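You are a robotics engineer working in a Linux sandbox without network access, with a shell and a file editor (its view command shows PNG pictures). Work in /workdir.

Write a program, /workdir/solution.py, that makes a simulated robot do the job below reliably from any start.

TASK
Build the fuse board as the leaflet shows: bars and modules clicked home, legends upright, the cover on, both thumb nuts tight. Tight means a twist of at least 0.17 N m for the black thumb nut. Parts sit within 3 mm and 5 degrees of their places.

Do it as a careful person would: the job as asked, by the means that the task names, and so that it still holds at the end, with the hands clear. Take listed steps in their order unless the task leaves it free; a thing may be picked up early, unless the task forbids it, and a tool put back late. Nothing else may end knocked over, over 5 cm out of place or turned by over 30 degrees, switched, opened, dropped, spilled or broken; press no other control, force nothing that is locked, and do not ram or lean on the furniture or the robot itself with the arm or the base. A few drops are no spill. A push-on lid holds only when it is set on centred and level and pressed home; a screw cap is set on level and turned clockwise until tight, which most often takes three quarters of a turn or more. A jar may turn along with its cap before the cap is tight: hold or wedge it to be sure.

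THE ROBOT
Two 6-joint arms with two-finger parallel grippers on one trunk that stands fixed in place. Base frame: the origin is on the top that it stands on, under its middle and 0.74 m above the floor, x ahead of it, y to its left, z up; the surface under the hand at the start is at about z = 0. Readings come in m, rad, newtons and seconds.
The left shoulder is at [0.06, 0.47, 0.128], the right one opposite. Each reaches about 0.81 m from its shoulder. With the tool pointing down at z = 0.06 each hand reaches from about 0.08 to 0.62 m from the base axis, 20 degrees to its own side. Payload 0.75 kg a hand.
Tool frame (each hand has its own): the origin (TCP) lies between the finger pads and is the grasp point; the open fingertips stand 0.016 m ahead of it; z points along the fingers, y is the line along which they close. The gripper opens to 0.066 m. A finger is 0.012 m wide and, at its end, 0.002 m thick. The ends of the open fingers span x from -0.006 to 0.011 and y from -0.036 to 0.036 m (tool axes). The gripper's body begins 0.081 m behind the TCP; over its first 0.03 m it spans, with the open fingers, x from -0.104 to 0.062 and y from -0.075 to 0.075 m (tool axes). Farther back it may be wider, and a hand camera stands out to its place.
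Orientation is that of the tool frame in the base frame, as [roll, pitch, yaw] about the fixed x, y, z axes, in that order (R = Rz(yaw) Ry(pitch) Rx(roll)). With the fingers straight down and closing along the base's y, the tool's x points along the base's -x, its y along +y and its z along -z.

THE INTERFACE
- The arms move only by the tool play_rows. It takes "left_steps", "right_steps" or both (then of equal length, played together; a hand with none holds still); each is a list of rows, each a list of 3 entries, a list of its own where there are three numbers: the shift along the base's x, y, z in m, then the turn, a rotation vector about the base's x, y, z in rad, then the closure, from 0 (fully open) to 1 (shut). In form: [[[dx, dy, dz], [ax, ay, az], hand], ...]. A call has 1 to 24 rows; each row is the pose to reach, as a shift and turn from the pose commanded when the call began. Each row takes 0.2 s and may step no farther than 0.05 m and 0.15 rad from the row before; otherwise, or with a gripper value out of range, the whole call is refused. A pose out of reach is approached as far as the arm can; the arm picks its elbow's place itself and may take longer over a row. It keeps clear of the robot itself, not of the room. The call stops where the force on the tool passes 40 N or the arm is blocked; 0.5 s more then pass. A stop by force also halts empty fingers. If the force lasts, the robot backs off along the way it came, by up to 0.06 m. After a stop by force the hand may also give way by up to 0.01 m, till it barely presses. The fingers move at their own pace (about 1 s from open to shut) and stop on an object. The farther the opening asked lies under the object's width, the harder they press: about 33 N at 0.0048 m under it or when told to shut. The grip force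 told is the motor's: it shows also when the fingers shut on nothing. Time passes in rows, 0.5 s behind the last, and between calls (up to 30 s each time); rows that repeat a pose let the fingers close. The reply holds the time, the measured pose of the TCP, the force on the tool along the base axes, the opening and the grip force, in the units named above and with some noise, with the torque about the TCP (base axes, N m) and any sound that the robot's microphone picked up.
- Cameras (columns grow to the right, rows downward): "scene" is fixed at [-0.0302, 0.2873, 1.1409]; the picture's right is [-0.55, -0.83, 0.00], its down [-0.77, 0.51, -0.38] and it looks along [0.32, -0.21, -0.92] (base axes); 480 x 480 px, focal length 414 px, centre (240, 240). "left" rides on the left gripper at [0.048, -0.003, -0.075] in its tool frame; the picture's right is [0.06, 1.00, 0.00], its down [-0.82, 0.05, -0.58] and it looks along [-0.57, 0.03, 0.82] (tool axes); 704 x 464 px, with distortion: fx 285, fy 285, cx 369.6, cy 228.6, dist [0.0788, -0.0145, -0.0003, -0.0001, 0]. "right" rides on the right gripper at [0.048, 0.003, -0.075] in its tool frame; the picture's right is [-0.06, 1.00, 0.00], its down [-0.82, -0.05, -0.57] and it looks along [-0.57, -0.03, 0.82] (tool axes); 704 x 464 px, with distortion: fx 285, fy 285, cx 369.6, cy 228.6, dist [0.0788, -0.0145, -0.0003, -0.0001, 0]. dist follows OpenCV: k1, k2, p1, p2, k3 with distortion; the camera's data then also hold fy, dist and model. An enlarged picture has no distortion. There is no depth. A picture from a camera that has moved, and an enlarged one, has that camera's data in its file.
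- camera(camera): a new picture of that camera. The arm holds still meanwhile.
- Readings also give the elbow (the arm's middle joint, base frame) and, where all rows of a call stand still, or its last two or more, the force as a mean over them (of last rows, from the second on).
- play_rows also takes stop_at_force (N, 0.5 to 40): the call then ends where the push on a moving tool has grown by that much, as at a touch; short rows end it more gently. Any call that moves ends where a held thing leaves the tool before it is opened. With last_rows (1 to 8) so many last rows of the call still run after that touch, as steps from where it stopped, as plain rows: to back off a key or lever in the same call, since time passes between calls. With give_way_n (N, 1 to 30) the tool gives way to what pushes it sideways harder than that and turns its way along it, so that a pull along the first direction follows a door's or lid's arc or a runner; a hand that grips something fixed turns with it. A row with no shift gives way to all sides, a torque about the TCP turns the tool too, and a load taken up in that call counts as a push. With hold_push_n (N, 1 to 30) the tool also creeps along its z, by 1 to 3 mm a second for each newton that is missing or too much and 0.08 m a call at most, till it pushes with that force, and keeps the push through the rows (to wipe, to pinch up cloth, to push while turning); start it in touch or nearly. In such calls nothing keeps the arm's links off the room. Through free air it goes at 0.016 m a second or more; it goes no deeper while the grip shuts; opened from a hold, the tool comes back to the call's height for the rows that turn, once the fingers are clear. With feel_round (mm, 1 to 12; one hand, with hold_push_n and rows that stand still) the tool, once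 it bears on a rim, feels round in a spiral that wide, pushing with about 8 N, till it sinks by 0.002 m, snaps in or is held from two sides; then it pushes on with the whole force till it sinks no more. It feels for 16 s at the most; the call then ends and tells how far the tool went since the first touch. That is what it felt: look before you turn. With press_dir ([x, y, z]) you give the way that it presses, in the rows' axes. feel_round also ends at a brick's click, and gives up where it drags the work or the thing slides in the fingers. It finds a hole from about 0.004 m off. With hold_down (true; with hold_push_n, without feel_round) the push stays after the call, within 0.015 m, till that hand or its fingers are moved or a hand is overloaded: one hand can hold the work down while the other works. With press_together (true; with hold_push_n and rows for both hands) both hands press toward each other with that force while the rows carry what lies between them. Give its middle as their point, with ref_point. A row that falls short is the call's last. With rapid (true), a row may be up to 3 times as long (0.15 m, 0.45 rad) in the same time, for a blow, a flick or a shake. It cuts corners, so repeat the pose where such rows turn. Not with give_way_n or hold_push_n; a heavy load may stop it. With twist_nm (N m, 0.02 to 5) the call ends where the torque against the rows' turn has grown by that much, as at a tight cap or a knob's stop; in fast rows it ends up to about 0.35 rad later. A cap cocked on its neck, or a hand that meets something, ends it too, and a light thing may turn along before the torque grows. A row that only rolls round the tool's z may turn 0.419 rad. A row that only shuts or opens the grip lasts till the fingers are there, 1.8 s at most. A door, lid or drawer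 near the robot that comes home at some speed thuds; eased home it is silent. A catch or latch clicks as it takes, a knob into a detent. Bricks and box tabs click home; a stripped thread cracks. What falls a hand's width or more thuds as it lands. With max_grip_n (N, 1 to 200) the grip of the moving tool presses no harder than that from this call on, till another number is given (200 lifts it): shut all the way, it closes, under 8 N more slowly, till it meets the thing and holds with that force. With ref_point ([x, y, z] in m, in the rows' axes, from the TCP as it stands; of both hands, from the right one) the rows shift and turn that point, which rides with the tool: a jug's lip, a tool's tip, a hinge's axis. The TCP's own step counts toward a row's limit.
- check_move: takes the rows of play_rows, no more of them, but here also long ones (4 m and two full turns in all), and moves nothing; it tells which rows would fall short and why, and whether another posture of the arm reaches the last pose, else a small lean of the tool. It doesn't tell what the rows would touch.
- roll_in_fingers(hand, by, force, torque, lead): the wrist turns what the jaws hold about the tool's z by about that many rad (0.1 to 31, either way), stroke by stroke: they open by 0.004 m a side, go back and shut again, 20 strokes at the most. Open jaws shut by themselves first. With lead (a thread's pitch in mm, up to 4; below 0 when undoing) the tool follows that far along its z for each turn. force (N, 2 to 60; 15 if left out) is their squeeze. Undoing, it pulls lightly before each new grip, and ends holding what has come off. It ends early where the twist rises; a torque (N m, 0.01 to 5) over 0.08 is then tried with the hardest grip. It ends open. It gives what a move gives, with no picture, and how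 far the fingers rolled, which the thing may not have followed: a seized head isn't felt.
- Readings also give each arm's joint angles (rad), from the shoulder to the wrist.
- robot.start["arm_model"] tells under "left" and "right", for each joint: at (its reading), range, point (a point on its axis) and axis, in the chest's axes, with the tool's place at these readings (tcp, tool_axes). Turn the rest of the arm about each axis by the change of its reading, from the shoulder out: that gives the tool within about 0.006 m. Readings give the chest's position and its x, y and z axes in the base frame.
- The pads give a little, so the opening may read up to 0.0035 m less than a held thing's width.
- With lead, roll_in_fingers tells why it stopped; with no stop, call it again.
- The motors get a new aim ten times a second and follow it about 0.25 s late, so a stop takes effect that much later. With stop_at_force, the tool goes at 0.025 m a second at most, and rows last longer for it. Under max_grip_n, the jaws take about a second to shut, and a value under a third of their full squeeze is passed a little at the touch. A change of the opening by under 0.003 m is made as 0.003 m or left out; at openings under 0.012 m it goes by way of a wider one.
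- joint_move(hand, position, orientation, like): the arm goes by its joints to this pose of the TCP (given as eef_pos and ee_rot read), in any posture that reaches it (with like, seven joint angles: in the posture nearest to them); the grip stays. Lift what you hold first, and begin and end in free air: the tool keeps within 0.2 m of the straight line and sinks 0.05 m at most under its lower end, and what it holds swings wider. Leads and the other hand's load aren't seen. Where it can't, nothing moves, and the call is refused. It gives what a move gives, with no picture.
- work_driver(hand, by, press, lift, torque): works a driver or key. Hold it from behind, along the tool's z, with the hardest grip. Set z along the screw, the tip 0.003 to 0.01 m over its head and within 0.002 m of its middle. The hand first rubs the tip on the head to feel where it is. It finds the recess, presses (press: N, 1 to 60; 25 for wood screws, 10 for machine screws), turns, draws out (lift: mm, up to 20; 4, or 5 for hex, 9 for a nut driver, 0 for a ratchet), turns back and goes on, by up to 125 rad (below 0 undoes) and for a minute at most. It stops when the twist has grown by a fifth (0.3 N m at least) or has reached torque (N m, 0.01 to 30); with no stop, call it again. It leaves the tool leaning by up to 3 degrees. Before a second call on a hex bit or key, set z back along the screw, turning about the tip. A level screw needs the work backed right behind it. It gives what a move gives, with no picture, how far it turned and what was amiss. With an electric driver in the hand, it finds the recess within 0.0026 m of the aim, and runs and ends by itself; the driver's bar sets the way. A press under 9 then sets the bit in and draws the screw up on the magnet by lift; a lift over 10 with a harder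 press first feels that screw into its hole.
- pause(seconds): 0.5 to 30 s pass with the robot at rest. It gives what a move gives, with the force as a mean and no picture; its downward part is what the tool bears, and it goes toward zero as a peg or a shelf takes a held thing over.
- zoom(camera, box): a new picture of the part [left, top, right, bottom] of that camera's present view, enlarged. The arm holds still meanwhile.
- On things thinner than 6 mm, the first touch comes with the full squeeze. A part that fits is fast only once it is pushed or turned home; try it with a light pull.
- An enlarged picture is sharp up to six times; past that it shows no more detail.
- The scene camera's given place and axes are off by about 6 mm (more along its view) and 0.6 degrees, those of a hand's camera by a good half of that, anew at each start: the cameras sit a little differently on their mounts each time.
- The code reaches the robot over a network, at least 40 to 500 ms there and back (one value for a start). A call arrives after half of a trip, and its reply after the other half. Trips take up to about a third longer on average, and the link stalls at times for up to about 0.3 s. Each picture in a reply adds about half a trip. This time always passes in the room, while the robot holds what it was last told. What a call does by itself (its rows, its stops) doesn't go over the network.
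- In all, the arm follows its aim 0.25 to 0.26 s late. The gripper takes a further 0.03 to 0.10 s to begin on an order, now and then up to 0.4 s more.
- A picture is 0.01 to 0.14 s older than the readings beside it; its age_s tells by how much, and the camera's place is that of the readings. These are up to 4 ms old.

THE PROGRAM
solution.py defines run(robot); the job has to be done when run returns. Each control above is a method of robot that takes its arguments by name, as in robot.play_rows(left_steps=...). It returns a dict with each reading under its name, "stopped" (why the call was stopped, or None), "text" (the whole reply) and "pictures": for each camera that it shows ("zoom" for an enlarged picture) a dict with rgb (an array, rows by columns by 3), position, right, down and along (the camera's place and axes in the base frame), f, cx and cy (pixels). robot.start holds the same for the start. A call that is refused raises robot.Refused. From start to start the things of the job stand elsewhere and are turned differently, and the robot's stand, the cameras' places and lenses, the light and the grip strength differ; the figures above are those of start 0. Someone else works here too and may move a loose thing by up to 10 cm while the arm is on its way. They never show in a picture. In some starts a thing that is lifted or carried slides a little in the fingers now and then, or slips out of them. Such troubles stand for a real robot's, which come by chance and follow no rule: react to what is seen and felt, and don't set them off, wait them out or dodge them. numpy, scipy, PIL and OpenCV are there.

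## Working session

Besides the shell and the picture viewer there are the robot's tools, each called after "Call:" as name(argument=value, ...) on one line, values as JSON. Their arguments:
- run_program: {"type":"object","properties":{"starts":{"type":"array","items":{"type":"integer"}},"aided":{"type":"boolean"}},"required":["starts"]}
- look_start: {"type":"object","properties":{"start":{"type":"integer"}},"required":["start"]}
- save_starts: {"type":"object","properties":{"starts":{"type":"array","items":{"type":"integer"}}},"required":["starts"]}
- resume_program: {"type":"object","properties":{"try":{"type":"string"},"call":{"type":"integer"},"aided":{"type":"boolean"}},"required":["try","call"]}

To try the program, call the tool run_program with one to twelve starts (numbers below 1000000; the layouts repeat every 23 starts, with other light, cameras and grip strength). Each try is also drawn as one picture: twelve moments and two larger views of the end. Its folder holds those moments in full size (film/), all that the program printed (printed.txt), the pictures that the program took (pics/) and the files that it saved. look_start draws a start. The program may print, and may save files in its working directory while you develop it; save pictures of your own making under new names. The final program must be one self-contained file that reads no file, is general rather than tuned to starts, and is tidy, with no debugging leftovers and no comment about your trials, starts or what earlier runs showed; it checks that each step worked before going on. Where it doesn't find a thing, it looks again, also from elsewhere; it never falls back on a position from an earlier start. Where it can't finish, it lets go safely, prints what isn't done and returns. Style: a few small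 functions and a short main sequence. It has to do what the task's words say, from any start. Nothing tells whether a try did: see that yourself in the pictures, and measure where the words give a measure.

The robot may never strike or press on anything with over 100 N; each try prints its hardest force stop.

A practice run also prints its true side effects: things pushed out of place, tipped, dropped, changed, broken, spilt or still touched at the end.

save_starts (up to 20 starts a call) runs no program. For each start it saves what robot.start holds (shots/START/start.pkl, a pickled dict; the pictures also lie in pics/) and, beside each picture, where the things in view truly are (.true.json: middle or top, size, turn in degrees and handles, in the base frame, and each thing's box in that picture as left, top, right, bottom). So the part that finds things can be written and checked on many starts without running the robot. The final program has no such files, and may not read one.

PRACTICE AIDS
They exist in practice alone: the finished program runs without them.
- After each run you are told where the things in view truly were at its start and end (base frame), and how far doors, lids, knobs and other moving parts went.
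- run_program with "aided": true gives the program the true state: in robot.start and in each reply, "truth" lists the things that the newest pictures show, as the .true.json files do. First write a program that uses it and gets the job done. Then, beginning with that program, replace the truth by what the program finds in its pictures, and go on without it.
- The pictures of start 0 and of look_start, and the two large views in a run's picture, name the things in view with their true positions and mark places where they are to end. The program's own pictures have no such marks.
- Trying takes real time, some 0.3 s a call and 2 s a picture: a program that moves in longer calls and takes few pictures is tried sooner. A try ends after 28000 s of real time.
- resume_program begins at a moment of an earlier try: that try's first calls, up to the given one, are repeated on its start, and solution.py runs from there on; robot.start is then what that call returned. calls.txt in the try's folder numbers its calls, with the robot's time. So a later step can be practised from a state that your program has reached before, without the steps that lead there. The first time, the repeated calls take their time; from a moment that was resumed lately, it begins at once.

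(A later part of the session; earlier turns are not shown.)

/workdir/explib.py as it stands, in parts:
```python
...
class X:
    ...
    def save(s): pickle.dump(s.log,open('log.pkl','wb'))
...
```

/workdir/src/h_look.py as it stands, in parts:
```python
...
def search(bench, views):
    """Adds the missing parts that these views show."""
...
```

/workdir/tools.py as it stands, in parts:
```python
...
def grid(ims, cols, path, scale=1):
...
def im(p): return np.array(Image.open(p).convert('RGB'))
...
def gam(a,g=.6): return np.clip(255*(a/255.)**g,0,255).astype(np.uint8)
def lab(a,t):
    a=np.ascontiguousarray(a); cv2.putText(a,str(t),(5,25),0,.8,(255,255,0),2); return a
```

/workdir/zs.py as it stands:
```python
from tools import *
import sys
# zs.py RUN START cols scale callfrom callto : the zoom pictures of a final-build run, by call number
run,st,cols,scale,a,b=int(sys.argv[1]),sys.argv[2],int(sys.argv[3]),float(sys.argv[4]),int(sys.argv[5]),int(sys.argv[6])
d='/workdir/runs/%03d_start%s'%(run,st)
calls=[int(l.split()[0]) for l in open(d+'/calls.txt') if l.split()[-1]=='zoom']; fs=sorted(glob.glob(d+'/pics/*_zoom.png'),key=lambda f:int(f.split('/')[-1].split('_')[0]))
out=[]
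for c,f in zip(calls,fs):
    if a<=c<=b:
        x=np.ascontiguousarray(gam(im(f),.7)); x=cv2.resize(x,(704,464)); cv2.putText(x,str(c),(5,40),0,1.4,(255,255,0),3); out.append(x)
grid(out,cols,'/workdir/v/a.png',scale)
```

Call:
run_program(starts=[120,121,122,123,124,125,126,127,128,129], aided=false)

```text
start 120: the program ran to its end; ended at 4395 s after 1450 calls; force stops 1, the hardest at 40 N; side effects: none; picture: runs/056_start120/film.png
truly, at the start (base frame, m): slide-in grommet middle [0.538, 0.311, 0.006], turned 115.0 degrees; slide-in grommet middle [0.507, 0.455, 0.021], turned 15.0 degrees; slide-in grommet middle [0.315, 0.203, 0.021], turned 3.0 degrees; slide-in grommet middle [0.475, 0.247, 0.021], turned -90.0 degrees; orange busbar middle [0.471, -0.286, 0.021], turned 106.0 degrees; fuse board cover middle [0.297, 0.381, 0.033], turned 96.0 degrees; blue neutral bar middle [0.459, 0.085, 0.016], turned -128.0 degrees; green earth bar middle [0.452, -0.047, 0.016], turned -52.0 degrees; red main switch middle [0.146, -0.152, 0.022], turned 175.0 degrees; white trip switch middle [0.37, -0.155, 0.047], turned -90.0 degrees; black breaker middle [0.37, -0.318, 0.047], turned -90.0 degrees; purple breaker middle [0.245, -0.22, 0.047], turned -90.0 degrees; purple breaker middle [0.37, -0.367, 0.047], turned -90.0 degrees; yellow breaker middle [0.245, -0.318, 0.047], turned -90.0 degrees; blue breaker middle [0.37, -0.269, 0.047], turned -90.0 degrees; blue breaker middle [0.245, -0.367, 0.047], turned -90.0 degrees
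truly, at the end (base frame, m): slide-in grommet middle [0.399, 0.069, 0.026], turned 90.0 degrees; slide-in grommet middle [0.399, -0.051, 0.026], turned -90.0 degrees; orange busbar middle [0.263, 0.04, 0.025], turned -90.0 degrees; fuse board cover middle [0.306, 0.04, 0.063], turned -90.0 degrees; blue neutral bar middle [0.366, 0.098, 0.025], turned -90.0 degrees; green earth bar middle [0.366, -0.018, 0.025], turned -90.0 degrees; red main switch middle [0.306, 0.13, 0.058], turned -90.0 degrees; white trip switch middle [0.305, 0.095, 0.058], turned -90.0 degrees; black breaker middle [0.305, 0.067, 0.058], turned -90.0 degrees; purple breaker middle [0.306, 0.049, 0.058], turned -90.0 degrees; purple breaker middle [0.305, 0.031, 0.058], turned -90.0 degrees; yellow breaker middle [0.306, 0.013, 0.058], turned -90.0 degrees; blue breaker middle [0.306, -0.005, 0.058], turned -90.0 degrees; blue breaker middle [0.306, -0.023, 0.058], turned -90.0 degrees; green breaker middle [0.306, -0.041, 0.058], turned -90.0 degrees; grey blank module middle [0.306, -0.059, 0.054], turned -90.0 degrees
The fuse board is built.

start 121: the program ran to its end; ended at 1467 s after 662 calls; force stops 0; side effects: none; picture: runs/056_start121/film.png
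truly, at the start (base frame, m): slide-in grommet middle [0.528, 0.48, 0.018], turned 24.0 degrees; slide-in grommet middle [0.46, 0.472, 0.021], turned 85.0 degrees; slide-in grommet middle [0.508, 0.403, 0.021], turned 116.0 degrees; slide-in grommet middle [0.475, 0.247, 0.021], turned -90.0 degrees; orange busbar middle [0.45, -0.36, 0.021], turned 89.0 degrees; fuse board cover middle [0.275, 0.407, 0.033], turned -119.0 degrees; blue neutral bar middle [0.453, 0.06, 0.016], turned -42.0 degrees; green earth bar middle [0.48, -0.021, 0.021], turned -90.0 degrees; red main switch middle [0.144, 0.039, 0.022], turned 169.0 degrees; white trip switch middle [0.37, -0.155, 0.047], turned -90.0 degrees; black breaker middle [0.37, -0.318, 0.047], turned -90.0 degrees; purple breaker middle [0.245, -0.22, 0.047], turned -90.0 degrees; purple breaker middle [0.37, -0.367, 0.047], turned -90.0 degrees; yellow breaker middle [0.245, -0.318, 0.047], turned -90.0 degrees; blue breaker middle [0.37, -0.269, 0.047], turned -90.0 degrees; blue breaker middle [0.245, -0.367, 0.047], turned -90.0 degrees
truly, at the end (base frame, m): slide-in grommet middle [0.399, 0.071, 0.026], turned -90.0 degrees; slide-in grommet middle [0.399, -0.049, 0.026], turned -90.0 degrees; fuse board cover middle [0.306, 0.043, 0.063], turned -90.0 degrees; blue neutral bar middle [0.366, 0.099, 0.025], turned -90.0 degrees; green earth bar middle [0.366, -0.017, 0.025], turned -90.0 degrees; red main switch middle [0.305, 0.131, 0.058], turned -90.0 degrees; white trip switch middle [0.305, 0.095, 0.058], turned -90.0 degrees; black breaker middle [0.305, 0.068, 0.058], turned -90.0 degrees; purple breaker middle [0.306, 0.05, 0.058], turned -90.0 degrees; purple breaker middle [0.306, 0.032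, 0.058], turned -90.0 degrees; yellow breaker middle [0.306, 0.014, 0.058], turned -90.0 degrees; blue breaker middle [0.305, -0.004, 0.058], turned -90.0 degrees; blue breaker middle [0.306, -0.022, 0.058], turned -90.0 degrees; green breaker middle [0.306, -0.04, 0.058], turned -90.0 degrees; grey blank module middle [0.306, -0.058, 0.054], turned -90.0 degrees; black thumb nut middle [0.235, 0.153, 0.081], turned 62.0 degrees
The fuse board is built.

start 122: the program ran to its end; ended at 1771 s after 804 calls; force stops 2, the hardest at 40 N; side effects: none; picture: runs/056_start122/film.png
truly, at the start (base frame, m): slide-in grommet middle [0.486, 0.303, 0.021], turned 163.0 degrees; slide-in grommet middle [0.509, 0.392, 0.021], turned 3.0 degrees; slide-in grommet middle [0.432, 0.343, 0.021], turned -161.0 degrees; slide-in grommet middle [0.482, 0.197, 0.021], turned -120.0 degrees; orange busbar middle [0.46, -0.356, 0.021], turned 99.0 degrees; fuse board cover middle [0.305, 0.345, 0.033], turned -90.0 degrees; blue neutral bar middle [0.432, 0.127, 0.016], turned 78.0 degrees; green earth bar middle [0.459, -0.043, 0.016], turned -34.0 degrees; red main switch middle [0.155, 0.069, 0.022], turned 180.0 degrees; white trip switch middle [0.38, -0.147, 0.027], turned -111.0 degrees; black breaker middle [0.37, -0.318, 0.047], turned -90.0 degrees; purple breaker middle [0.245, -0.22, 0.047], turned -90.0 degrees; purple breaker middle [0.37, -0.367, 0.047], turned -90.0 degrees; yellow breaker middle [0.245, -0.318, 0.047], turned -90.0 degrees; blue breaker middle [0.37, -0.269, 0.047], turned -90.0 degrees; blue breaker middle [0.245, -0.367, 0.047], turned -90.0 degrees
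truly, at the end (base frame, m): slide-in grommet middle [0.398, 0.012, 0.026], turned 90.0 degrees; slide-in grommet middle [0.398, 0.132, 0.026], turned -90.0 degrees; slide-in grommet middle [0.398, 0.072, 0.026], turned 90.0 degrees; orange busbar middle [0.262, 0.042, 0.025], turned -90.0 degrees; fuse board cover middle [0.305, 0.043, 0.063], turned -90.0 degrees; blue neutral bar middle [0.366, 0.1, 0.025], turned 90.0 degrees; green earth bar middle [0.366, -0.016, 0.025], turned -90.0 degrees; red main switch middle [0.305, 0.132, 0.058], turned -90.0 degrees; white trip switch middle [0.305, 0.095, 0.058], turned -90.0 degrees; black breaker middle [0.305, 0.069, 0.058], turned -90.0 degrees; purple breaker middle [0.305, 0.051, 0.058], turned -90.0 degrees; purple breaker middle [0.305, 0.033, 0.058], turned -90.0 degrees; yellow breaker middle [0.306, 0.015, 0.058], turned -90.0 degrees; blue breaker middle [0.305, -0.003, 0.058], turned -90.0 degrees; blue breaker middle [0.305, -0.021, 0.058], turned -90.0 degrees; green breaker middle [0.306, -0.039, 0.058], turned -90.0 degrees
The fuse board is built.

start 123: the program ran to its end; ended at 1933 s after 818 calls; force stops 1, the hardest at 40 N; side effects: none; picture: runs/056_start123/film.png
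truly, at the start (base frame, m): slide-in grommet middle [0.509, 0.463, 0.006], turned 157.0 degrees; slide-in grommet middle [0.447, 0.243, 0.021], turned 105.0 degrees; slide-in grommet middle [0.503, 0.238, 0.021], turned -83.0 degrees; slide-in grommet middle [0.475, 0.197, 0.021], turned -90.0 degrees; orange busbar middle [0.468, -0.382, 0.021], turned 99.0 degrees; fuse board cover middle [0.309, 0.365, 0.033], turned -94.0 degrees; blue neutral bar middle [0.442, 0.072, 0.016], turned 105.0 degrees; green earth bar middle [0.469, -0.079, 0.016], turned 116.0 degrees; red main switch middle [0.164, -0.193, 0.024], turned 180.0 degrees; white trip switch middle [0.424, -0.222, 0.027], turned -101.0 degrees; black breaker middle [0.37, -0.368, 0.047], turned -90.0 degrees; purple breaker middle [0.245, -0.27, 0.047], turned -90.0 degrees; purple breaker middle [0.37, -0.417, 0.047], turned -90.0 degrees; yellow breaker middle [0.245, -0.368, 0.047], turned -90.0 degrees; blue breaker middle [0.37, -0.319, 0.047], turned -90.0 degrees; blue breaker middle [0.245, -0.417, 0.047], turned -90.0 degrees
truly, at the end (base frame, m): fuse board cover middle [0.305, -0.011, 0.063], turned -90.0 degrees; blue neutral bar middle [0.365, 0.049, 0.025], turned 90.0 degrees; green earth bar middle [0.366, -0.067, 0.025], turned 90.0 degrees; red main switch middle [0.304, 0.081, 0.058], turned -90.0 degrees; white trip switch middle [0.305, 0.045, 0.058], turned -90.0 degrees; black breaker middle [0.305, 0.018, 0.058], turned -90.0 degrees; purple breaker middle [0.305, 0.0, 0.058], turned -90.0 degrees; purple breaker middle [0.305, -0.018, 0.058], turned -90.0 degrees; yellow breaker middle [0.305, -0.036, 0.058], turned -90.0 degrees; blue breaker middle [0.305, -0.055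, 0.058], turned -90.0 degrees; blue breaker middle [0.305, -0.072, 0.058], turned -90.0 degrees; green breaker middle [0.305, -0.09, 0.058], turned -90.0 degrees; grey blank module middle [0.305, -0.108, 0.054], turned -90.0 degrees; black thumb nut middle [0.234, 0.102, 0.081], turned -88.0 degrees; black thumb nut middle [0.235, -0.122, 0.081], turned -91.0 degrees; green work shorts middle [0.111, 0.745, 0.033], its own corners (two of the hem, then the upper outer ends) [[0.059, 0.753, 0.001], [0.064, 0.636, 0.001], [0.172, 0.622, 0.003], [0.199, 0.771, 0.003]], the middle of its top edge [0.128, 0.666, 0.001], 18% lying open
The fuse board is built.

start 124: the program ran to its end; ended at 1670 s after 736 calls; force stops 0; side effects: none; picture: runs/056_start124/film.png
truly, at the start (base frame, m): slide-in grommet middle [0.499, 0.374, 0.021], turned -151.0 degrees; slide-in grommet middle [0.433, 0.285, 0.021], turned 77.0 degrees; slide-in grommet middle [0.452, 0.362, 0.021], turned -121.0 degrees; slide-in grommet middle [0.427, 0.19, 0.021], turned -126.0 degrees; orange busbar middle [0.377, -0.409, 0.021], turned 178.0 degrees; fuse board cover middle [0.305, 0.345, 0.033], turned -90.0 degrees; blue neutral bar middle [0.48, 0.101, 0.021], turned -90.0 degrees; green earth bar middle [0.452, -0.048, 0.016], turned -40.0 degrees; red main switch middle [0.245, -0.155, 0.047], turned -90.0 degrees; white trip switch middle [0.37, -0.155, 0.047], turned -90.0 degrees; black breaker middle [0.37, -0.318, 0.047], turned -90.0 degrees; purple breaker middle [0.245, -0.22, 0.047], turned -90.0 degrees; purple breaker middle [0.37, -0.367, 0.047], turned -90.0 degrees; yellow breaker middle [0.245, -0.318, 0.047], turned -90.0 degrees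; blue breaker middle [0.37, -0.269, 0.047], turned -90.0 degrees; blue breaker middle [0.245, -0.367, 0.047], turned -90.0 degrees
truly, at the end (base frame, m): slide-in grommet middle [0.4, 0.131, 0.026], turned 90.0 degrees; slide-in grommet middle [0.4, 0.01, 0.026], turned 89.0 degrees; slide-in grommet middle [0.4, 0.071, 0.026], turned 90.0 degrees; slide-in grommet middle [0.4, -0.05, 0.026], turned -90.0 degrees; fuse board cover middle [0.307, 0.039, 0.063], turned -90.0 degrees; red main switch middle [0.307, 0.13, 0.058], turned -90.0 degrees; white trip switch middle [0.307, 0.095, 0.058], turned -90.0 degrees; black breaker middle [0.307, 0.067, 0.058], turned -90.0 degrees; purple breaker middle [0.307, 0.049, 0.058], turned -90.0 degrees; purple breaker middle [0.307, 0.032, 0.058], turned -90.0 degrees; yellow breaker middle [0.306, 0.014, 0.058], turned -90.0 degrees; blue breaker middle [0.307, -0.005, 0.058], turned -90.0 degrees; blue breaker middle [0.306, -0.023, 0.058], turned -90.0 degrees; green breaker middle [0.306, -0.041, 0.058], turned -90.0 degrees; grey blank module middle [0.307, -0.058, 0.054], turned -90.0 degrees; black thumb nut middle [0.237, 0.152, 0.081], turned -119.0 degrees
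The fuse board is built.

start 125: the program ran to its end; ended at 1882 s after 758 calls; force stops 0; side effects: none; picture: runs/056_start125/film.png
truly, at the start (base frame, m): slide-in grommet middle [0.486, 0.409, 0.021], turned -2.0 degrees; slide-in grommet middle [0.529, 0.3, 0.006], turned -84.0 degrees; slide-in grommet middle [0.423, 0.355, 0.021], turned -81.0 degrees; slide-in grommet middle [0.436, 0.236, 0.021], turned -25.0 degrees; orange busbar middle [0.501, -0.301, 0.021], turned 44.0 degrees; fuse board cover middle [0.305, 0.345, 0.033], turned -90.0 degrees; blue neutral bar middle [0.48, 0.101, 0.021], turned -90.0 degrees; green earth bar middle [0.48, -0.021, 0.021], turned -90.0 degrees; red main switch middle [0.221, -0.151, 0.027], turned -176.0 degrees; white trip switch middle [0.394, -0.173, 0.027], turned -91.0 degrees; black breaker middle [0.37, -0.318, 0.047], turned -90.0 degrees; purple breaker middle [0.245, -0.22, 0.047], turned -90.0 degrees; purple breaker middle [0.37, -0.367, 0.047], turned -90.0 degrees; yellow breaker middle [0.245, -0.318, 0.047], turned -90.0 degrees; blue breaker middle [0.37, -0.269, 0.047], turned -90.0 degrees; blue breaker middle [0.245, -0.367, 0.047], turned -90.0 degrees
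truly, at the end (base frame, m): slide-in grommet middle [0.399, 0.01, 0.026], turned 90.0 degrees; orange busbar middle [0.263, 0.041, 0.025], turned -90.0 degrees; fuse board cover middle [0.305, 0.039, 0.063], turned -90.0 degrees; blue neutral bar middle [0.366, 0.098, 0.025], turned 90.0 degrees; green earth bar middle [0.366, -0.018, 0.025], turned -90.0 degrees; red main switch middle [0.305, 0.131, 0.058], turned -90.0 degrees; white trip switch middle [0.305, 0.094, 0.058], turned -90.0 degrees; black breaker middle [0.306, 0.067, 0.058], turned -90.0 degrees; purple breaker middle [0.305, 0.049, 0.058], turned -90.0 degrees; purple breaker middle [0.305, 0.031, 0.058], turned -90.0 degrees; yellow breaker middle [0.305, 0.013, 0.058], turned -90.0 degrees; blue breaker middle [0.305, -0.005, 0.058], turned -90.0 degrees; blue breaker middle [0.305, -0.023, 0.058], turned -90.0 degrees; green breaker middle [0.305, -0.041, 0.058], turned -90.0 degrees; grey blank module middle [0.306, -0.058, 0.054], turned -90.0 degrees; black thumb nut middle [0.235, 0.153, 0.081], turned -127.0 degrees
The fuse board is built.

start 126: the program ran to its end; ended at 1830 s after 778 calls; force stops 0; side effects: none; picture: runs/056_start126/film.png
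truly, at the start (base frame, m): slide-in grommet middle [0.513, 0.414, 0.021], turned -108.0 degrees; slide-in grommet middle [0.533, 0.313, 0.006], turned -102.0 degrees; slide-in grommet middle [0.441, 0.512, 0.006], turned -175.0 degrees; slide-in grommet middle [0.412, 0.243, 0.021], turned 82.0 degrees; orange busbar middle [0.494, -0.349, 0.021], turned 119.0 degrees; fuse board cover middle [0.297, 0.425, 0.033], turned 100.0 degrees; blue neutral bar middle [0.457, 0.067, 0.016], turned 9.0 degrees; green earth bar middle [0.474, -0.049, 0.016], turned 96.0 degrees; red main switch middle [0.187, -0.167, 0.027], turned 162.0 degrees; white trip switch middle [0.37, -0.155, 0.047], turned -90.0 degrees; black breaker middle [0.37, -0.318, 0.047], turned -90.0 degrees; purple breaker middle [0.245, -0.22, 0.047], turned -90.0 degrees; purple breaker middle [0.37, -0.367, 0.047], turned -90.0 degrees; yellow breaker middle [0.245, -0.318, 0.047], turned -90.0 degrees; blue breaker middle [0.37, -0.269, 0.047], turned -90.0 degrees; blue breaker middle [0.245, -0.367, 0.047], turned -90.0 degrees
truly, at the end (base frame, m): slide-in grommet middle [0.397, 0.011, 0.026], turned 90.0 degrees; slide-in grommet middle [0.398, -0.048, 0.026], turned 89.0 degrees; orange busbar middle [0.262, 0.042, 0.025], turned -90.0 degrees; fuse board cover middle [0.304, 0.041, 0.063], turned -90.0 degrees; blue neutral bar middle [0.365, 0.1, 0.025], turned -90.0 degrees; green earth bar middle [0.365, -0.016, 0.025], turned 90.0 degrees; red main switch middle [0.304, 0.132, 0.058], turned -90.0 degrees; white trip switch middle [0.304, 0.096, 0.058], turned -90.0 degrees; black breaker middle [0.304, 0.069, 0.058], turned -90.0 degrees; purple breaker middle [0.304, 0.051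, 0.058], turned -90.0 degrees; purple breaker middle [0.304, 0.033, 0.058], turned -90.0 degrees; yellow breaker middle [0.304, 0.015, 0.058], turned -90.0 degrees; blue breaker middle [0.304, -0.003, 0.058], turned -90.0 degrees; blue breaker middle [0.305, -0.021, 0.058], turned -90.0 degrees; green breaker middle [0.304, -0.039, 0.058], turned -90.0 degrees; grey blank module middle [0.304, -0.057, 0.054], turned -90.0 degrees
The fuse board is built.

start 127: the program ran to its end; ended at 1835 s after 803 calls; force stops 1, the hardest at 40 N; side effects: none; picture: runs/056_start127/film.png
truly, at the start (base frame, m): slide-in grommet middle [0.484, 0.505, 0.006], turned -170.0 degrees; slide-in grommet middle [0.475, 0.424, 0.021], turned 123.0 degrees; slide-in grommet middle [0.523, 0.289, 0.019], turned -148.0 degrees; slide-in grommet middle [0.489, 0.233, 0.021], turned -66.0 degrees; orange busbar middle [0.442, -0.231, 0.021], turned -89.0 degrees; fuse board cover middle [0.305, 0.345, 0.033], turned -90.0 degrees; blue neutral bar middle [0.44, -0.011, 0.016], turned -72.0 degrees; green earth bar middle [0.471, 0.057, 0.016], turned -7.0 degrees; red main switch middle [0.153, -0.155, 0.023], turned 180.0 degrees; white trip switch middle [0.293, -0.147, 0.027], turned 54.0 degrees; black breaker middle [0.37, -0.318, 0.047], turned -90.0 degrees; purple breaker middle [0.245, -0.22, 0.047], turned -90.0 degrees; purple breaker middle [0.37, -0.367, 0.047], turned -90.0 degrees; yellow breaker middle [0.245, -0.318, 0.047], turned -90.0 degrees; blue breaker middle [0.37, -0.269, 0.047], turned -90.0 degrees; blue breaker middle [0.245, -0.367, 0.047], turned -90.0 degrees
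truly, at the end (base frame, m): slide-in grommet middle [0.397, 0.132, 0.026], turned 90.0 degrees; orange busbar middle [0.262, 0.04, 0.025], turned -90.0 degrees; fuse board cover middle [0.305, 0.04, 0.063], turned -90.0 degrees; blue neutral bar middle [0.365, 0.099, 0.025], turned 90.0 degrees; green earth bar middle [0.366, -0.017, 0.025], turned -89.0 degrees; red main switch middle [0.304, 0.131, 0.058], turned -90.0 degrees; white trip switch middle [0.304, 0.096, 0.058], turned -90.0 degrees; black breaker middle [0.305, 0.068, 0.058], turned -90.0 degrees; purple breaker middle [0.305, 0.05, 0.058], turned -90.0 degrees; purple breaker middle [0.305, 0.032, 0.058], turned -90.0 degrees; yellow breaker middle [0.305, 0.014, 0.058], turned -90.0 degrees; blue breaker middle [0.305, -0.004, 0.058], turned -90.0 degrees; blue breaker middle [0.305, -0.022, 0.058], turned -90.0 degrees; green breaker middle [0.305, -0.04, 0.058], turned -90.0 degrees; grey blank module middle [0.306, -0.058, 0.054], turned -90.0 degrees; black thumb nut middle [0.234, 0.152, 0.081], turned -61.0 degrees
The fuse board is built.

start 128: the program ran to its end; ended at 1950 s after 802 calls; force stops 2, the hardest at 44 N; side effects: none; picture: runs/056_start128/film.png
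truly, at the start (base frame, m): slide-in grommet middle [0.435, 0.395, 0.021], turned 147.0 degrees; slide-in grommet middle [0.432, 0.442, 0.021], turned -9.0 degrees; slide-in grommet middle [0.522, 0.34, 0.019], turned 149.0 degrees; slide-in grommet middle [0.448, 0.231, 0.021], turned 23.0 degrees; orange busbar middle [0.402, -0.413, 0.021], turned 174.0 degrees; fuse board cover middle [0.305, 0.345, 0.033], turned -90.0 degrees; blue neutral bar middle [0.485, 0.046, 0.016], turned 73.0 degrees; green earth bar middle [0.432, 0.013, 0.016], turned -95.0 degrees; red main switch middle [0.245, -0.155, 0.047], turned -90.0 degrees; white trip switch middle [0.37, -0.155, 0.047], turned -90.0 degrees; black breaker middle [0.37, -0.318, 0.047], turned -90.0 degrees; purple breaker middle [0.245, -0.22, 0.047], turned -90.0 degrees; purple breaker middle [0.37, -0.367, 0.047], turned -90.0 degrees; yellow breaker middle [0.245, -0.318, 0.047], turned -90.0 degrees; blue breaker middle [0.37, -0.269, 0.047], turned -90.0 degrees; blue breaker middle [0.245, -0.367, 0.047], turned -90.0 degrees
truly, at the end (base frame, m): slide-in grommet middle [0.399, 0.07, 0.026], turned 90.0 degrees; slide-in grommet middle [0.399, 0.131, 0.026], turned -90.0 degrees; slide-in grommet middle [0.399, 0.01, 0.026], turned 90.0 degrees; fuse board cover middle [0.306, 0.04, 0.063], turned -90.0 degrees; blue neutral bar middle [0.366, 0.099, 0.025], turned 90.0 degrees; green earth bar middle [0.366, -0.017, 0.025], turned -90.0 degrees; red main switch middle [0.305, 0.131, 0.058], turned -90.0 degrees; white trip switch middle [0.305, 0.095, 0.058], turned -90.0 degrees; black breaker middle [0.305, 0.068, 0.058], turned -90.0 degrees; purple breaker middle [0.306, 0.05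, 0.058], turned -90.0 degrees; purple breaker middle [0.306, 0.032, 0.058], turned -90.0 degrees; yellow breaker middle [0.305, 0.014, 0.058], turned -90.0 degrees; blue breaker middle [0.306, -0.004, 0.058], turned -90.0 degrees; blue breaker middle [0.306, -0.022, 0.058], turned -90.0 degrees; green breaker middle [0.306, -0.04, 0.058], turned -90.0 degrees; grey blank module middle [0.306, -0.058, 0.054], turned -90.0 degrees
The fuse board is built.

start 129: the program ran to its end; ended at 1833 s after 807 calls; force stops 4, the hardest at 41 N; side effects: none; picture: runs/056_start129/film.png
truly, at the start (base frame, m): slide-in grommet middle [0.51, 0.446, 0.021], turned -164.0 degrees; slide-in grommet middle [0.447, 0.298, 0.021], turned 100.0 degrees; slide-in grommet middle [0.427, 0.413, 0.021], turned -99.0 degrees; slide-in grommet middle [0.475, 0.247, 0.021], turned -90.0 degrees; orange busbar middle [0.515, -0.289, 0.021], turned 119.0 degrees; fuse board cover middle [0.281, 0.411, 0.033], turned -84.0 degrees; blue neutral bar middle [0.462, 0.159, 0.016], turned -91.0 degrees; green earth bar middle [0.436, 0.047, 0.016], turned 117.0 degrees; red main switch middle [0.156, -0.058, 0.024], turned 180.0 degrees; white trip switch middle [0.37, -0.155, 0.047], turned -90.0 degrees; black breaker middle [0.37, -0.318, 0.047], turned -90.0 degrees; purple breaker middle [0.245, -0.22, 0.047], turned -90.0 degrees; purple breaker middle [0.37, -0.367, 0.047], turned -90.0 degrees; yellow breaker middle [0.245, -0.318, 0.047], turned -90.0 degrees; blue breaker middle [0.37, -0.269, 0.047], turned -90.0 degrees; blue breaker middle [0.245, -0.367, 0.047], turned -90.0 degrees
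truly, at the end (base frame, m): slide-in grommet middle [0.398, 0.01, 0.026], turned 90.0 degrees; slide-in grommet middle [0.398, 0.07, 0.026], turned -89.0 degrees; fuse board cover middle [0.305, 0.038, 0.063], turned -90.0 degrees; blue neutral bar middle [0.366, 0.097, 0.025], turned 90.0 degrees; green earth bar middle [0.366, -0.019, 0.025], turned 90.0 degrees; red main switch middle [0.305, 0.129, 0.058], turned -90.0 degrees; white trip switch middle [0.305, 0.093, 0.058], turned -90.0 degrees; black breaker middle [0.305, 0.066, 0.058], turned -90.0 degrees; purple breaker middle [0.305, 0.048, 0.058], turned -90.0 degrees; purple breaker middle [0.305, 0.03, 0.058], turned -90.0 degrees; yellow breaker middle [0.304, 0.012, 0.058], turned -90.0 degrees; blue breaker middle [0.305, -0.006, 0.058], turned -90.0 degrees; blue breaker middle [0.304, -0.024, 0.058], turned -90.0 degrees; green breaker middle [0.305, -0.042, 0.058], turned -90.0 degrees; grey blank module middle [0.305, -0.059, 0.054], turned -90.0 degrees; black thumb nut middle [0.235, 0.151, 0.081], turned -32.0 degrees
The fuse board is built.
```

```bash
cd /workdir && export OMP_NUM_THREADS=1 && cmp solution.py final_056.py && ls runs/056_start120/film && python - <<'E'
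from tools import *
out=[]
for s in range(120,130):
    d='/workdir/runs/056_start%d'%s
    fs=sorted(glob.glob(d+'/pics/*_zoom.png'),key=lambda f:int(f.split('/')[-1].split('_')[0]))
    f=sorted(glob.glob(d+'/film/*'))
    a=im([x for x in f if 'scene' in x][-1] if any('scene' in x for x in f) else f[-1])
    k=a.shape[0]/480
    c=cv2.resize(a[int(170*k):int(340*k),int(165*k):int(335*k)],(400,400),interpolation=cv2.INTER_CUBIC)
    out.append(lab(gam(c,.8),s))
    print(s,sum('roll_in' in l for l in open(d+'/calls.txt')),f[-1].split('/')[-1],a.shape)
grid(out,5,'/workdir/v/a.png',.9)
E
```

```text
00_0s.png
01_97s.png
02_196s.png
03_404s.png
04_638s.png
05_1080s.png
06_1328s.png
07_1920s.png
08_2386s.png
09_3313s.png
10_3880s.png
11_4395s.png
120 67 11_4395s.png (400, 640, 3)
121 7 11_1467s.png (400, 640, 3)
122 8 11_1771s.png (400, 640, 3)
123 6 11_1933s.png (400, 640, 3)
124 6 11_1670s.png (400, 640, 3)
125 8 11_1882s.png (400, 640, 3)
126 7 11_1830s.png (400, 640, 3)
127 8 11_1835s.png (400, 640, 3)
128 6 11_1950s.png (400, 640, 3)
129 6 11_1833s.png (400, 640, 3)
```

View /workdir/v/a.png

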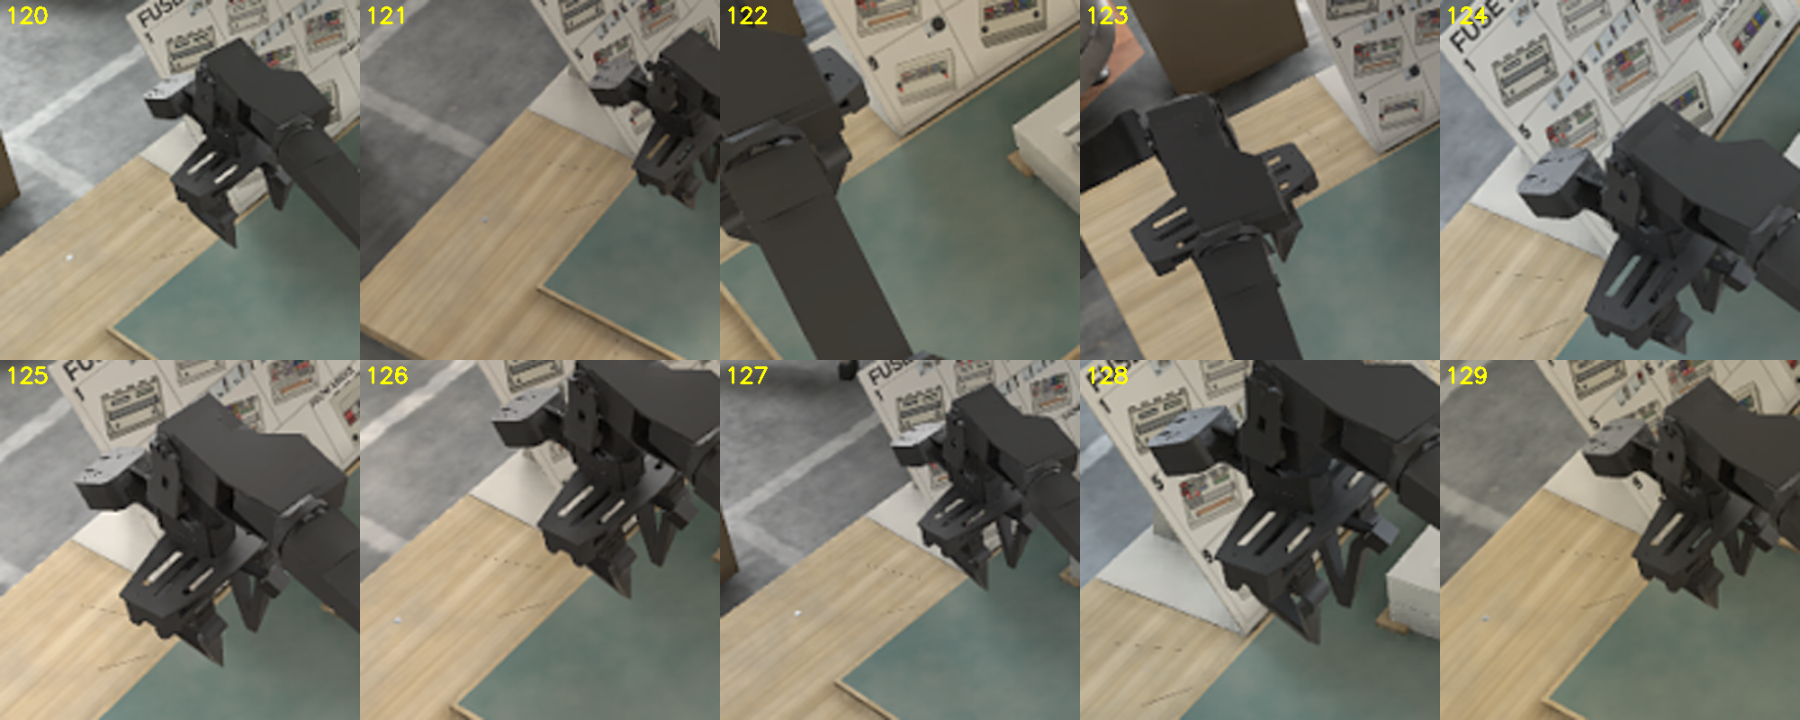

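View /workdir/runs/056_start120/film.png

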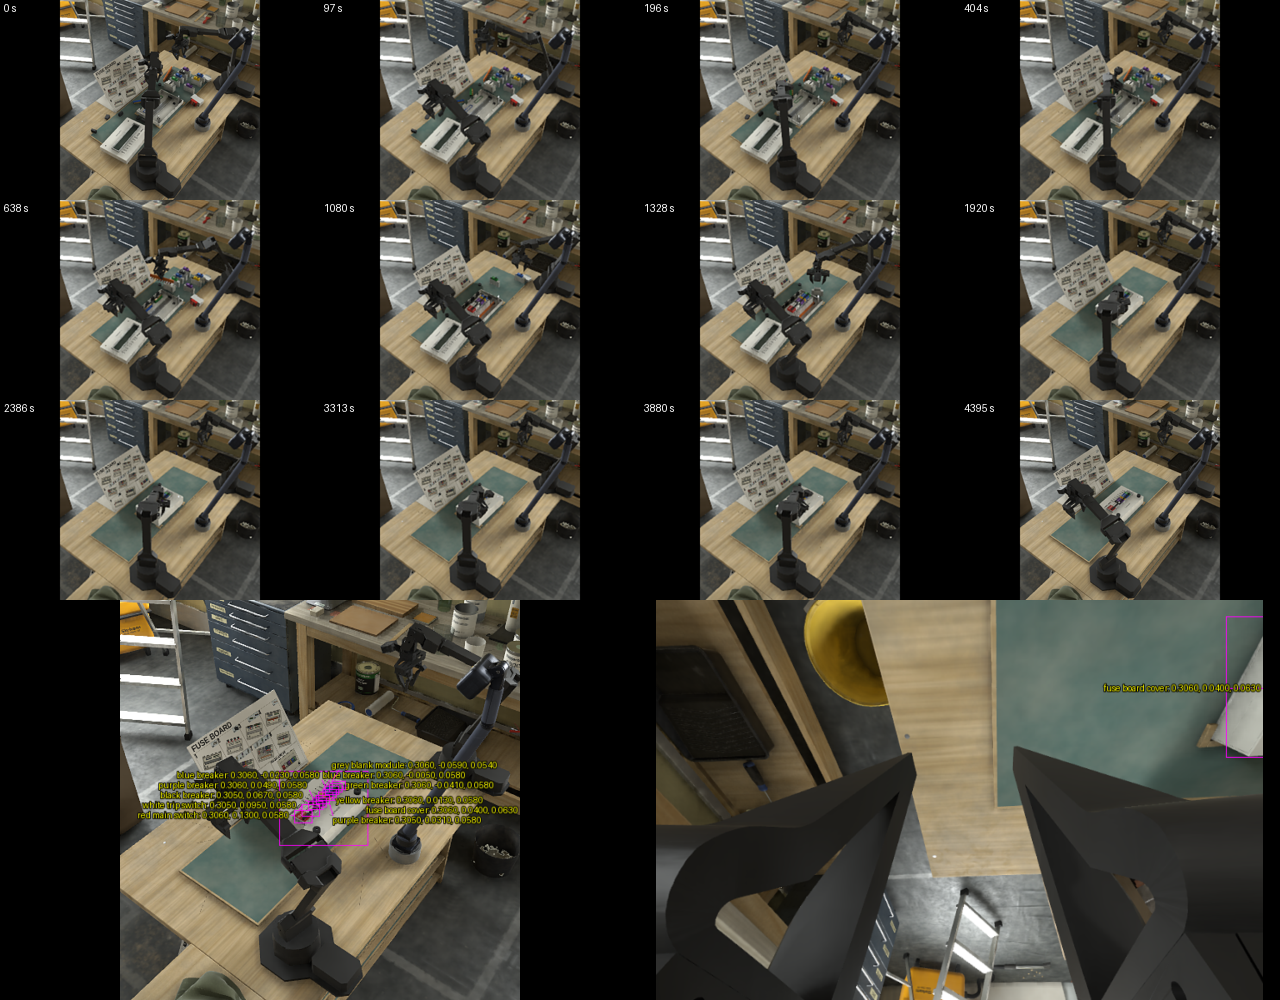

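```bash
cd /workdir && cmp solution.py final_056.py && echo same && ls runs | grep '^056' && ls runs/056_start120 runs/056_start120/film && python - <<'E'
from PIL import Image, ImageDraw
import glob
out=Image.new('RGB',(5*400,2*400))
for i,s in enumerate(range(120,130)):
    f=sorted(glob.glob(f'runs/056_start{s}/film/11_*.png'))[-1]
    im=Image.open(f).convert('RGB')
    c=im.crop((290,120,480,310)).resize((400,400),Image.LANCZOS)
    ImageDraw.Draw(c).text((5,5),str(s),fill=(255,255,0))
    out.paste(c,((i%5)*400,(i//5)*400))
out.save('v/ends056.png')
E
OMP_NUM_THREADS=1 python zs.py 56 120 4 0.5 1380 1450
```

```text
same
056_start120
056_start121
056_start122
056_start123
056_start124
056_start125
056_start126
056_start127
056_start128
056_start129
runs/056_start120:
calls.txt
film
film.png
pics
printed.txt
solution.py

runs/056_start120/film:
00_0s.png
01_97s.png
02_196s.png
03_404s.png
04_638s.png
05_1080s.png
06_1328s.png
07_1920s.png
08_2386s.png
09_3313s.png
10_3880s.png
11_4395s.png
```

View /workdir/v/ends056.png

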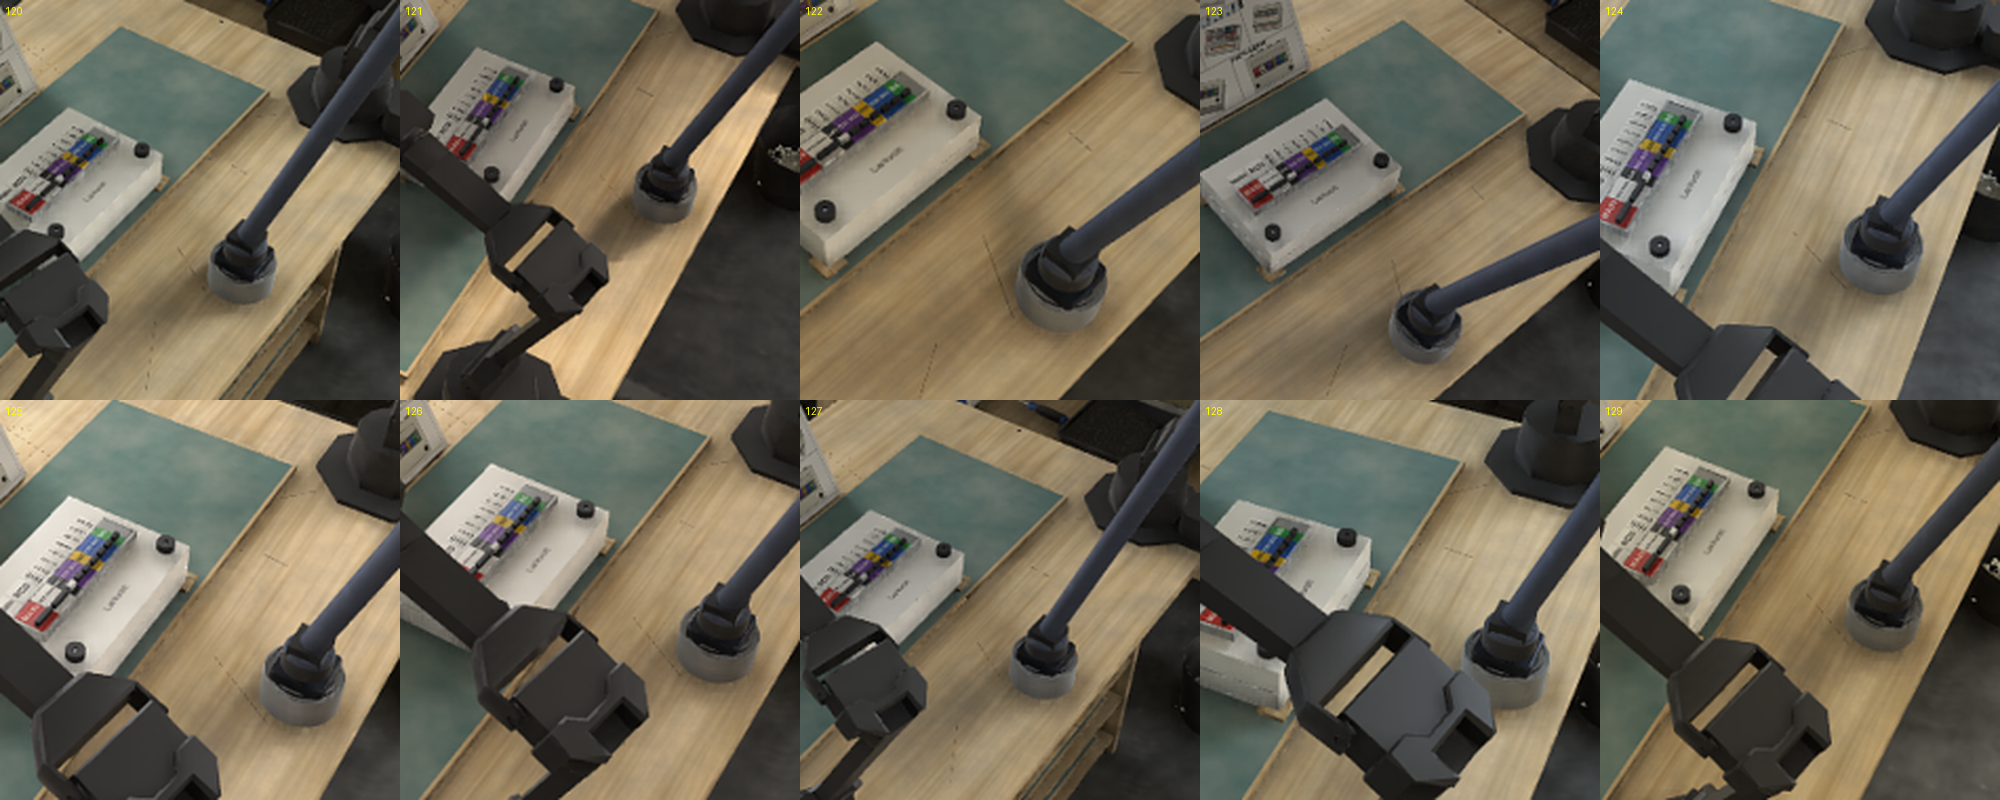

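View /workdir/v/a.png

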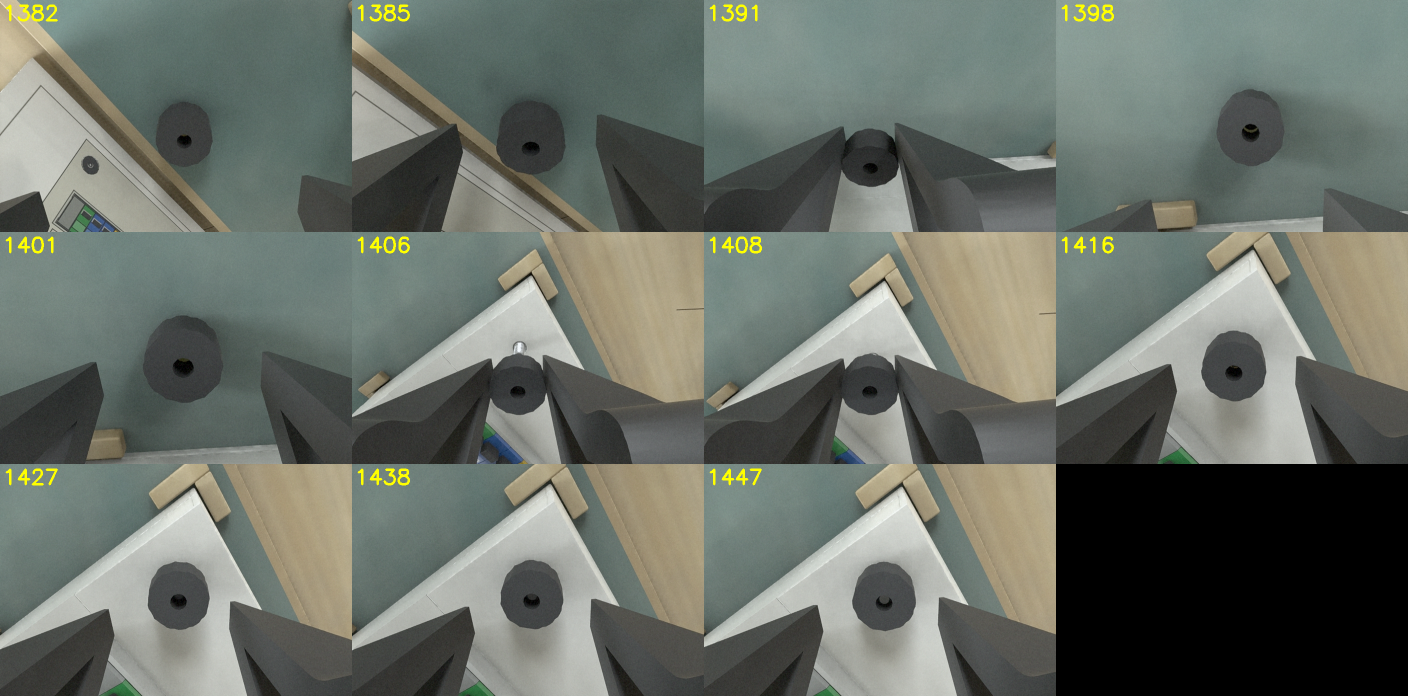

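```bash
cd /workdir && for s in 120 126 127 128; do echo == $s; grep -n roll_in_fingers runs/056_start$s/calls.txt | tail -9 | cut -c1-260; done; ls runs/056_start126/pics | tail -12; python - <<'E'
from PIL import Image, ImageDraw
import glob,os,re
out=Image.new('RGB',(2*704,2*464))
for i,s in enumerate((120,126,127,128)):
    L=[l for l in open(f'runs/056_start{s}/calls.txt') if 'roll_in_fingers' in l and 'left' in l]
    n=int(re.search(r'\d+',L[-1]).group()) if L else 10**6
    fs=sorted((int(os.path.basename(f).split('_')[0]),f) for f in glob.glob(f'runs/056_start{s}/pics/*left.png'))
    after=[x for x in fs if x[0]>n]
    k,f=after[0] if after else fs[-1]
    print(s,len(L),n,k)
    im=Image.open(f).convert('RGB')
    ImageDraw.Draw(im).text((5,5),f'{s} call {k}',fill=(255,255,0))
    out.paste(im,((i%2)*704,(i//2)*464))
out.save('v/leftnuts.png')
E
```

```text
== 120
1307:1307 3846.5 s roll_in_fingers
1316:1316 3875.5 s roll_in_fingers
1325:1325 3902.8 s roll_in_fingers
1334:1334 3928.5 s roll_in_fingers
1343:1343 3956.0 s roll_in_fingers
1352:1352 3985.6 s roll_in_fingers
1419:1419 4192.3 s roll_in_fingers
1430:1430 4273.9 s roll_in_fingers
1440:1440 4377.1 s roll_in_fingers
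== 126
687:687 1254.3 s roll_in_fingers
698:698 1345.3 s roll_in_fingers
708:708 1433.3 s roll_in_fingers
718:718 1521.1 s roll_in_fingers
748:748 1630.7 s roll_in_fingers
758:758 1712.3 s roll_in_fingers
768:768 1817.2 s roll_in_fingers
== 127
703:703 1316.5 s roll_in_fingers
713:713 1398.2 s roll_in_fingers
723:723 1479.8 s roll_in_fingers
733:733 1528.4 s roll_in_fingers
764:764 1639.1 s roll_in_fingers
774:774 1716.0 s roll_in_fingers
784:784 1796.2 s roll_in_fingers
793:793 1820.6 s roll_in_fingers
== 128
720:720 1472.5 s roll_in_fingers
731:731 1562.9 s roll_in_fingers
742:742 1640.5 s roll_in_fingers
772:772 1748.4 s roll_in_fingers
783:783 1833.5 s roll_in_fingers
792:792 1933.8 s roll_in_fingers
795_zoom.json
795_zoom.png
797_zoom.json
797_zoom.png
805_zoom.json
805_zoom.png
816_zoom.json
816_zoom.png
827_zoom.json
827_zoom.png
837_zoom.json
837_zoom.png
120 0 1000000 0
126 0 1000000 0
127 0 1000000 0
128 0 1000000 0
```

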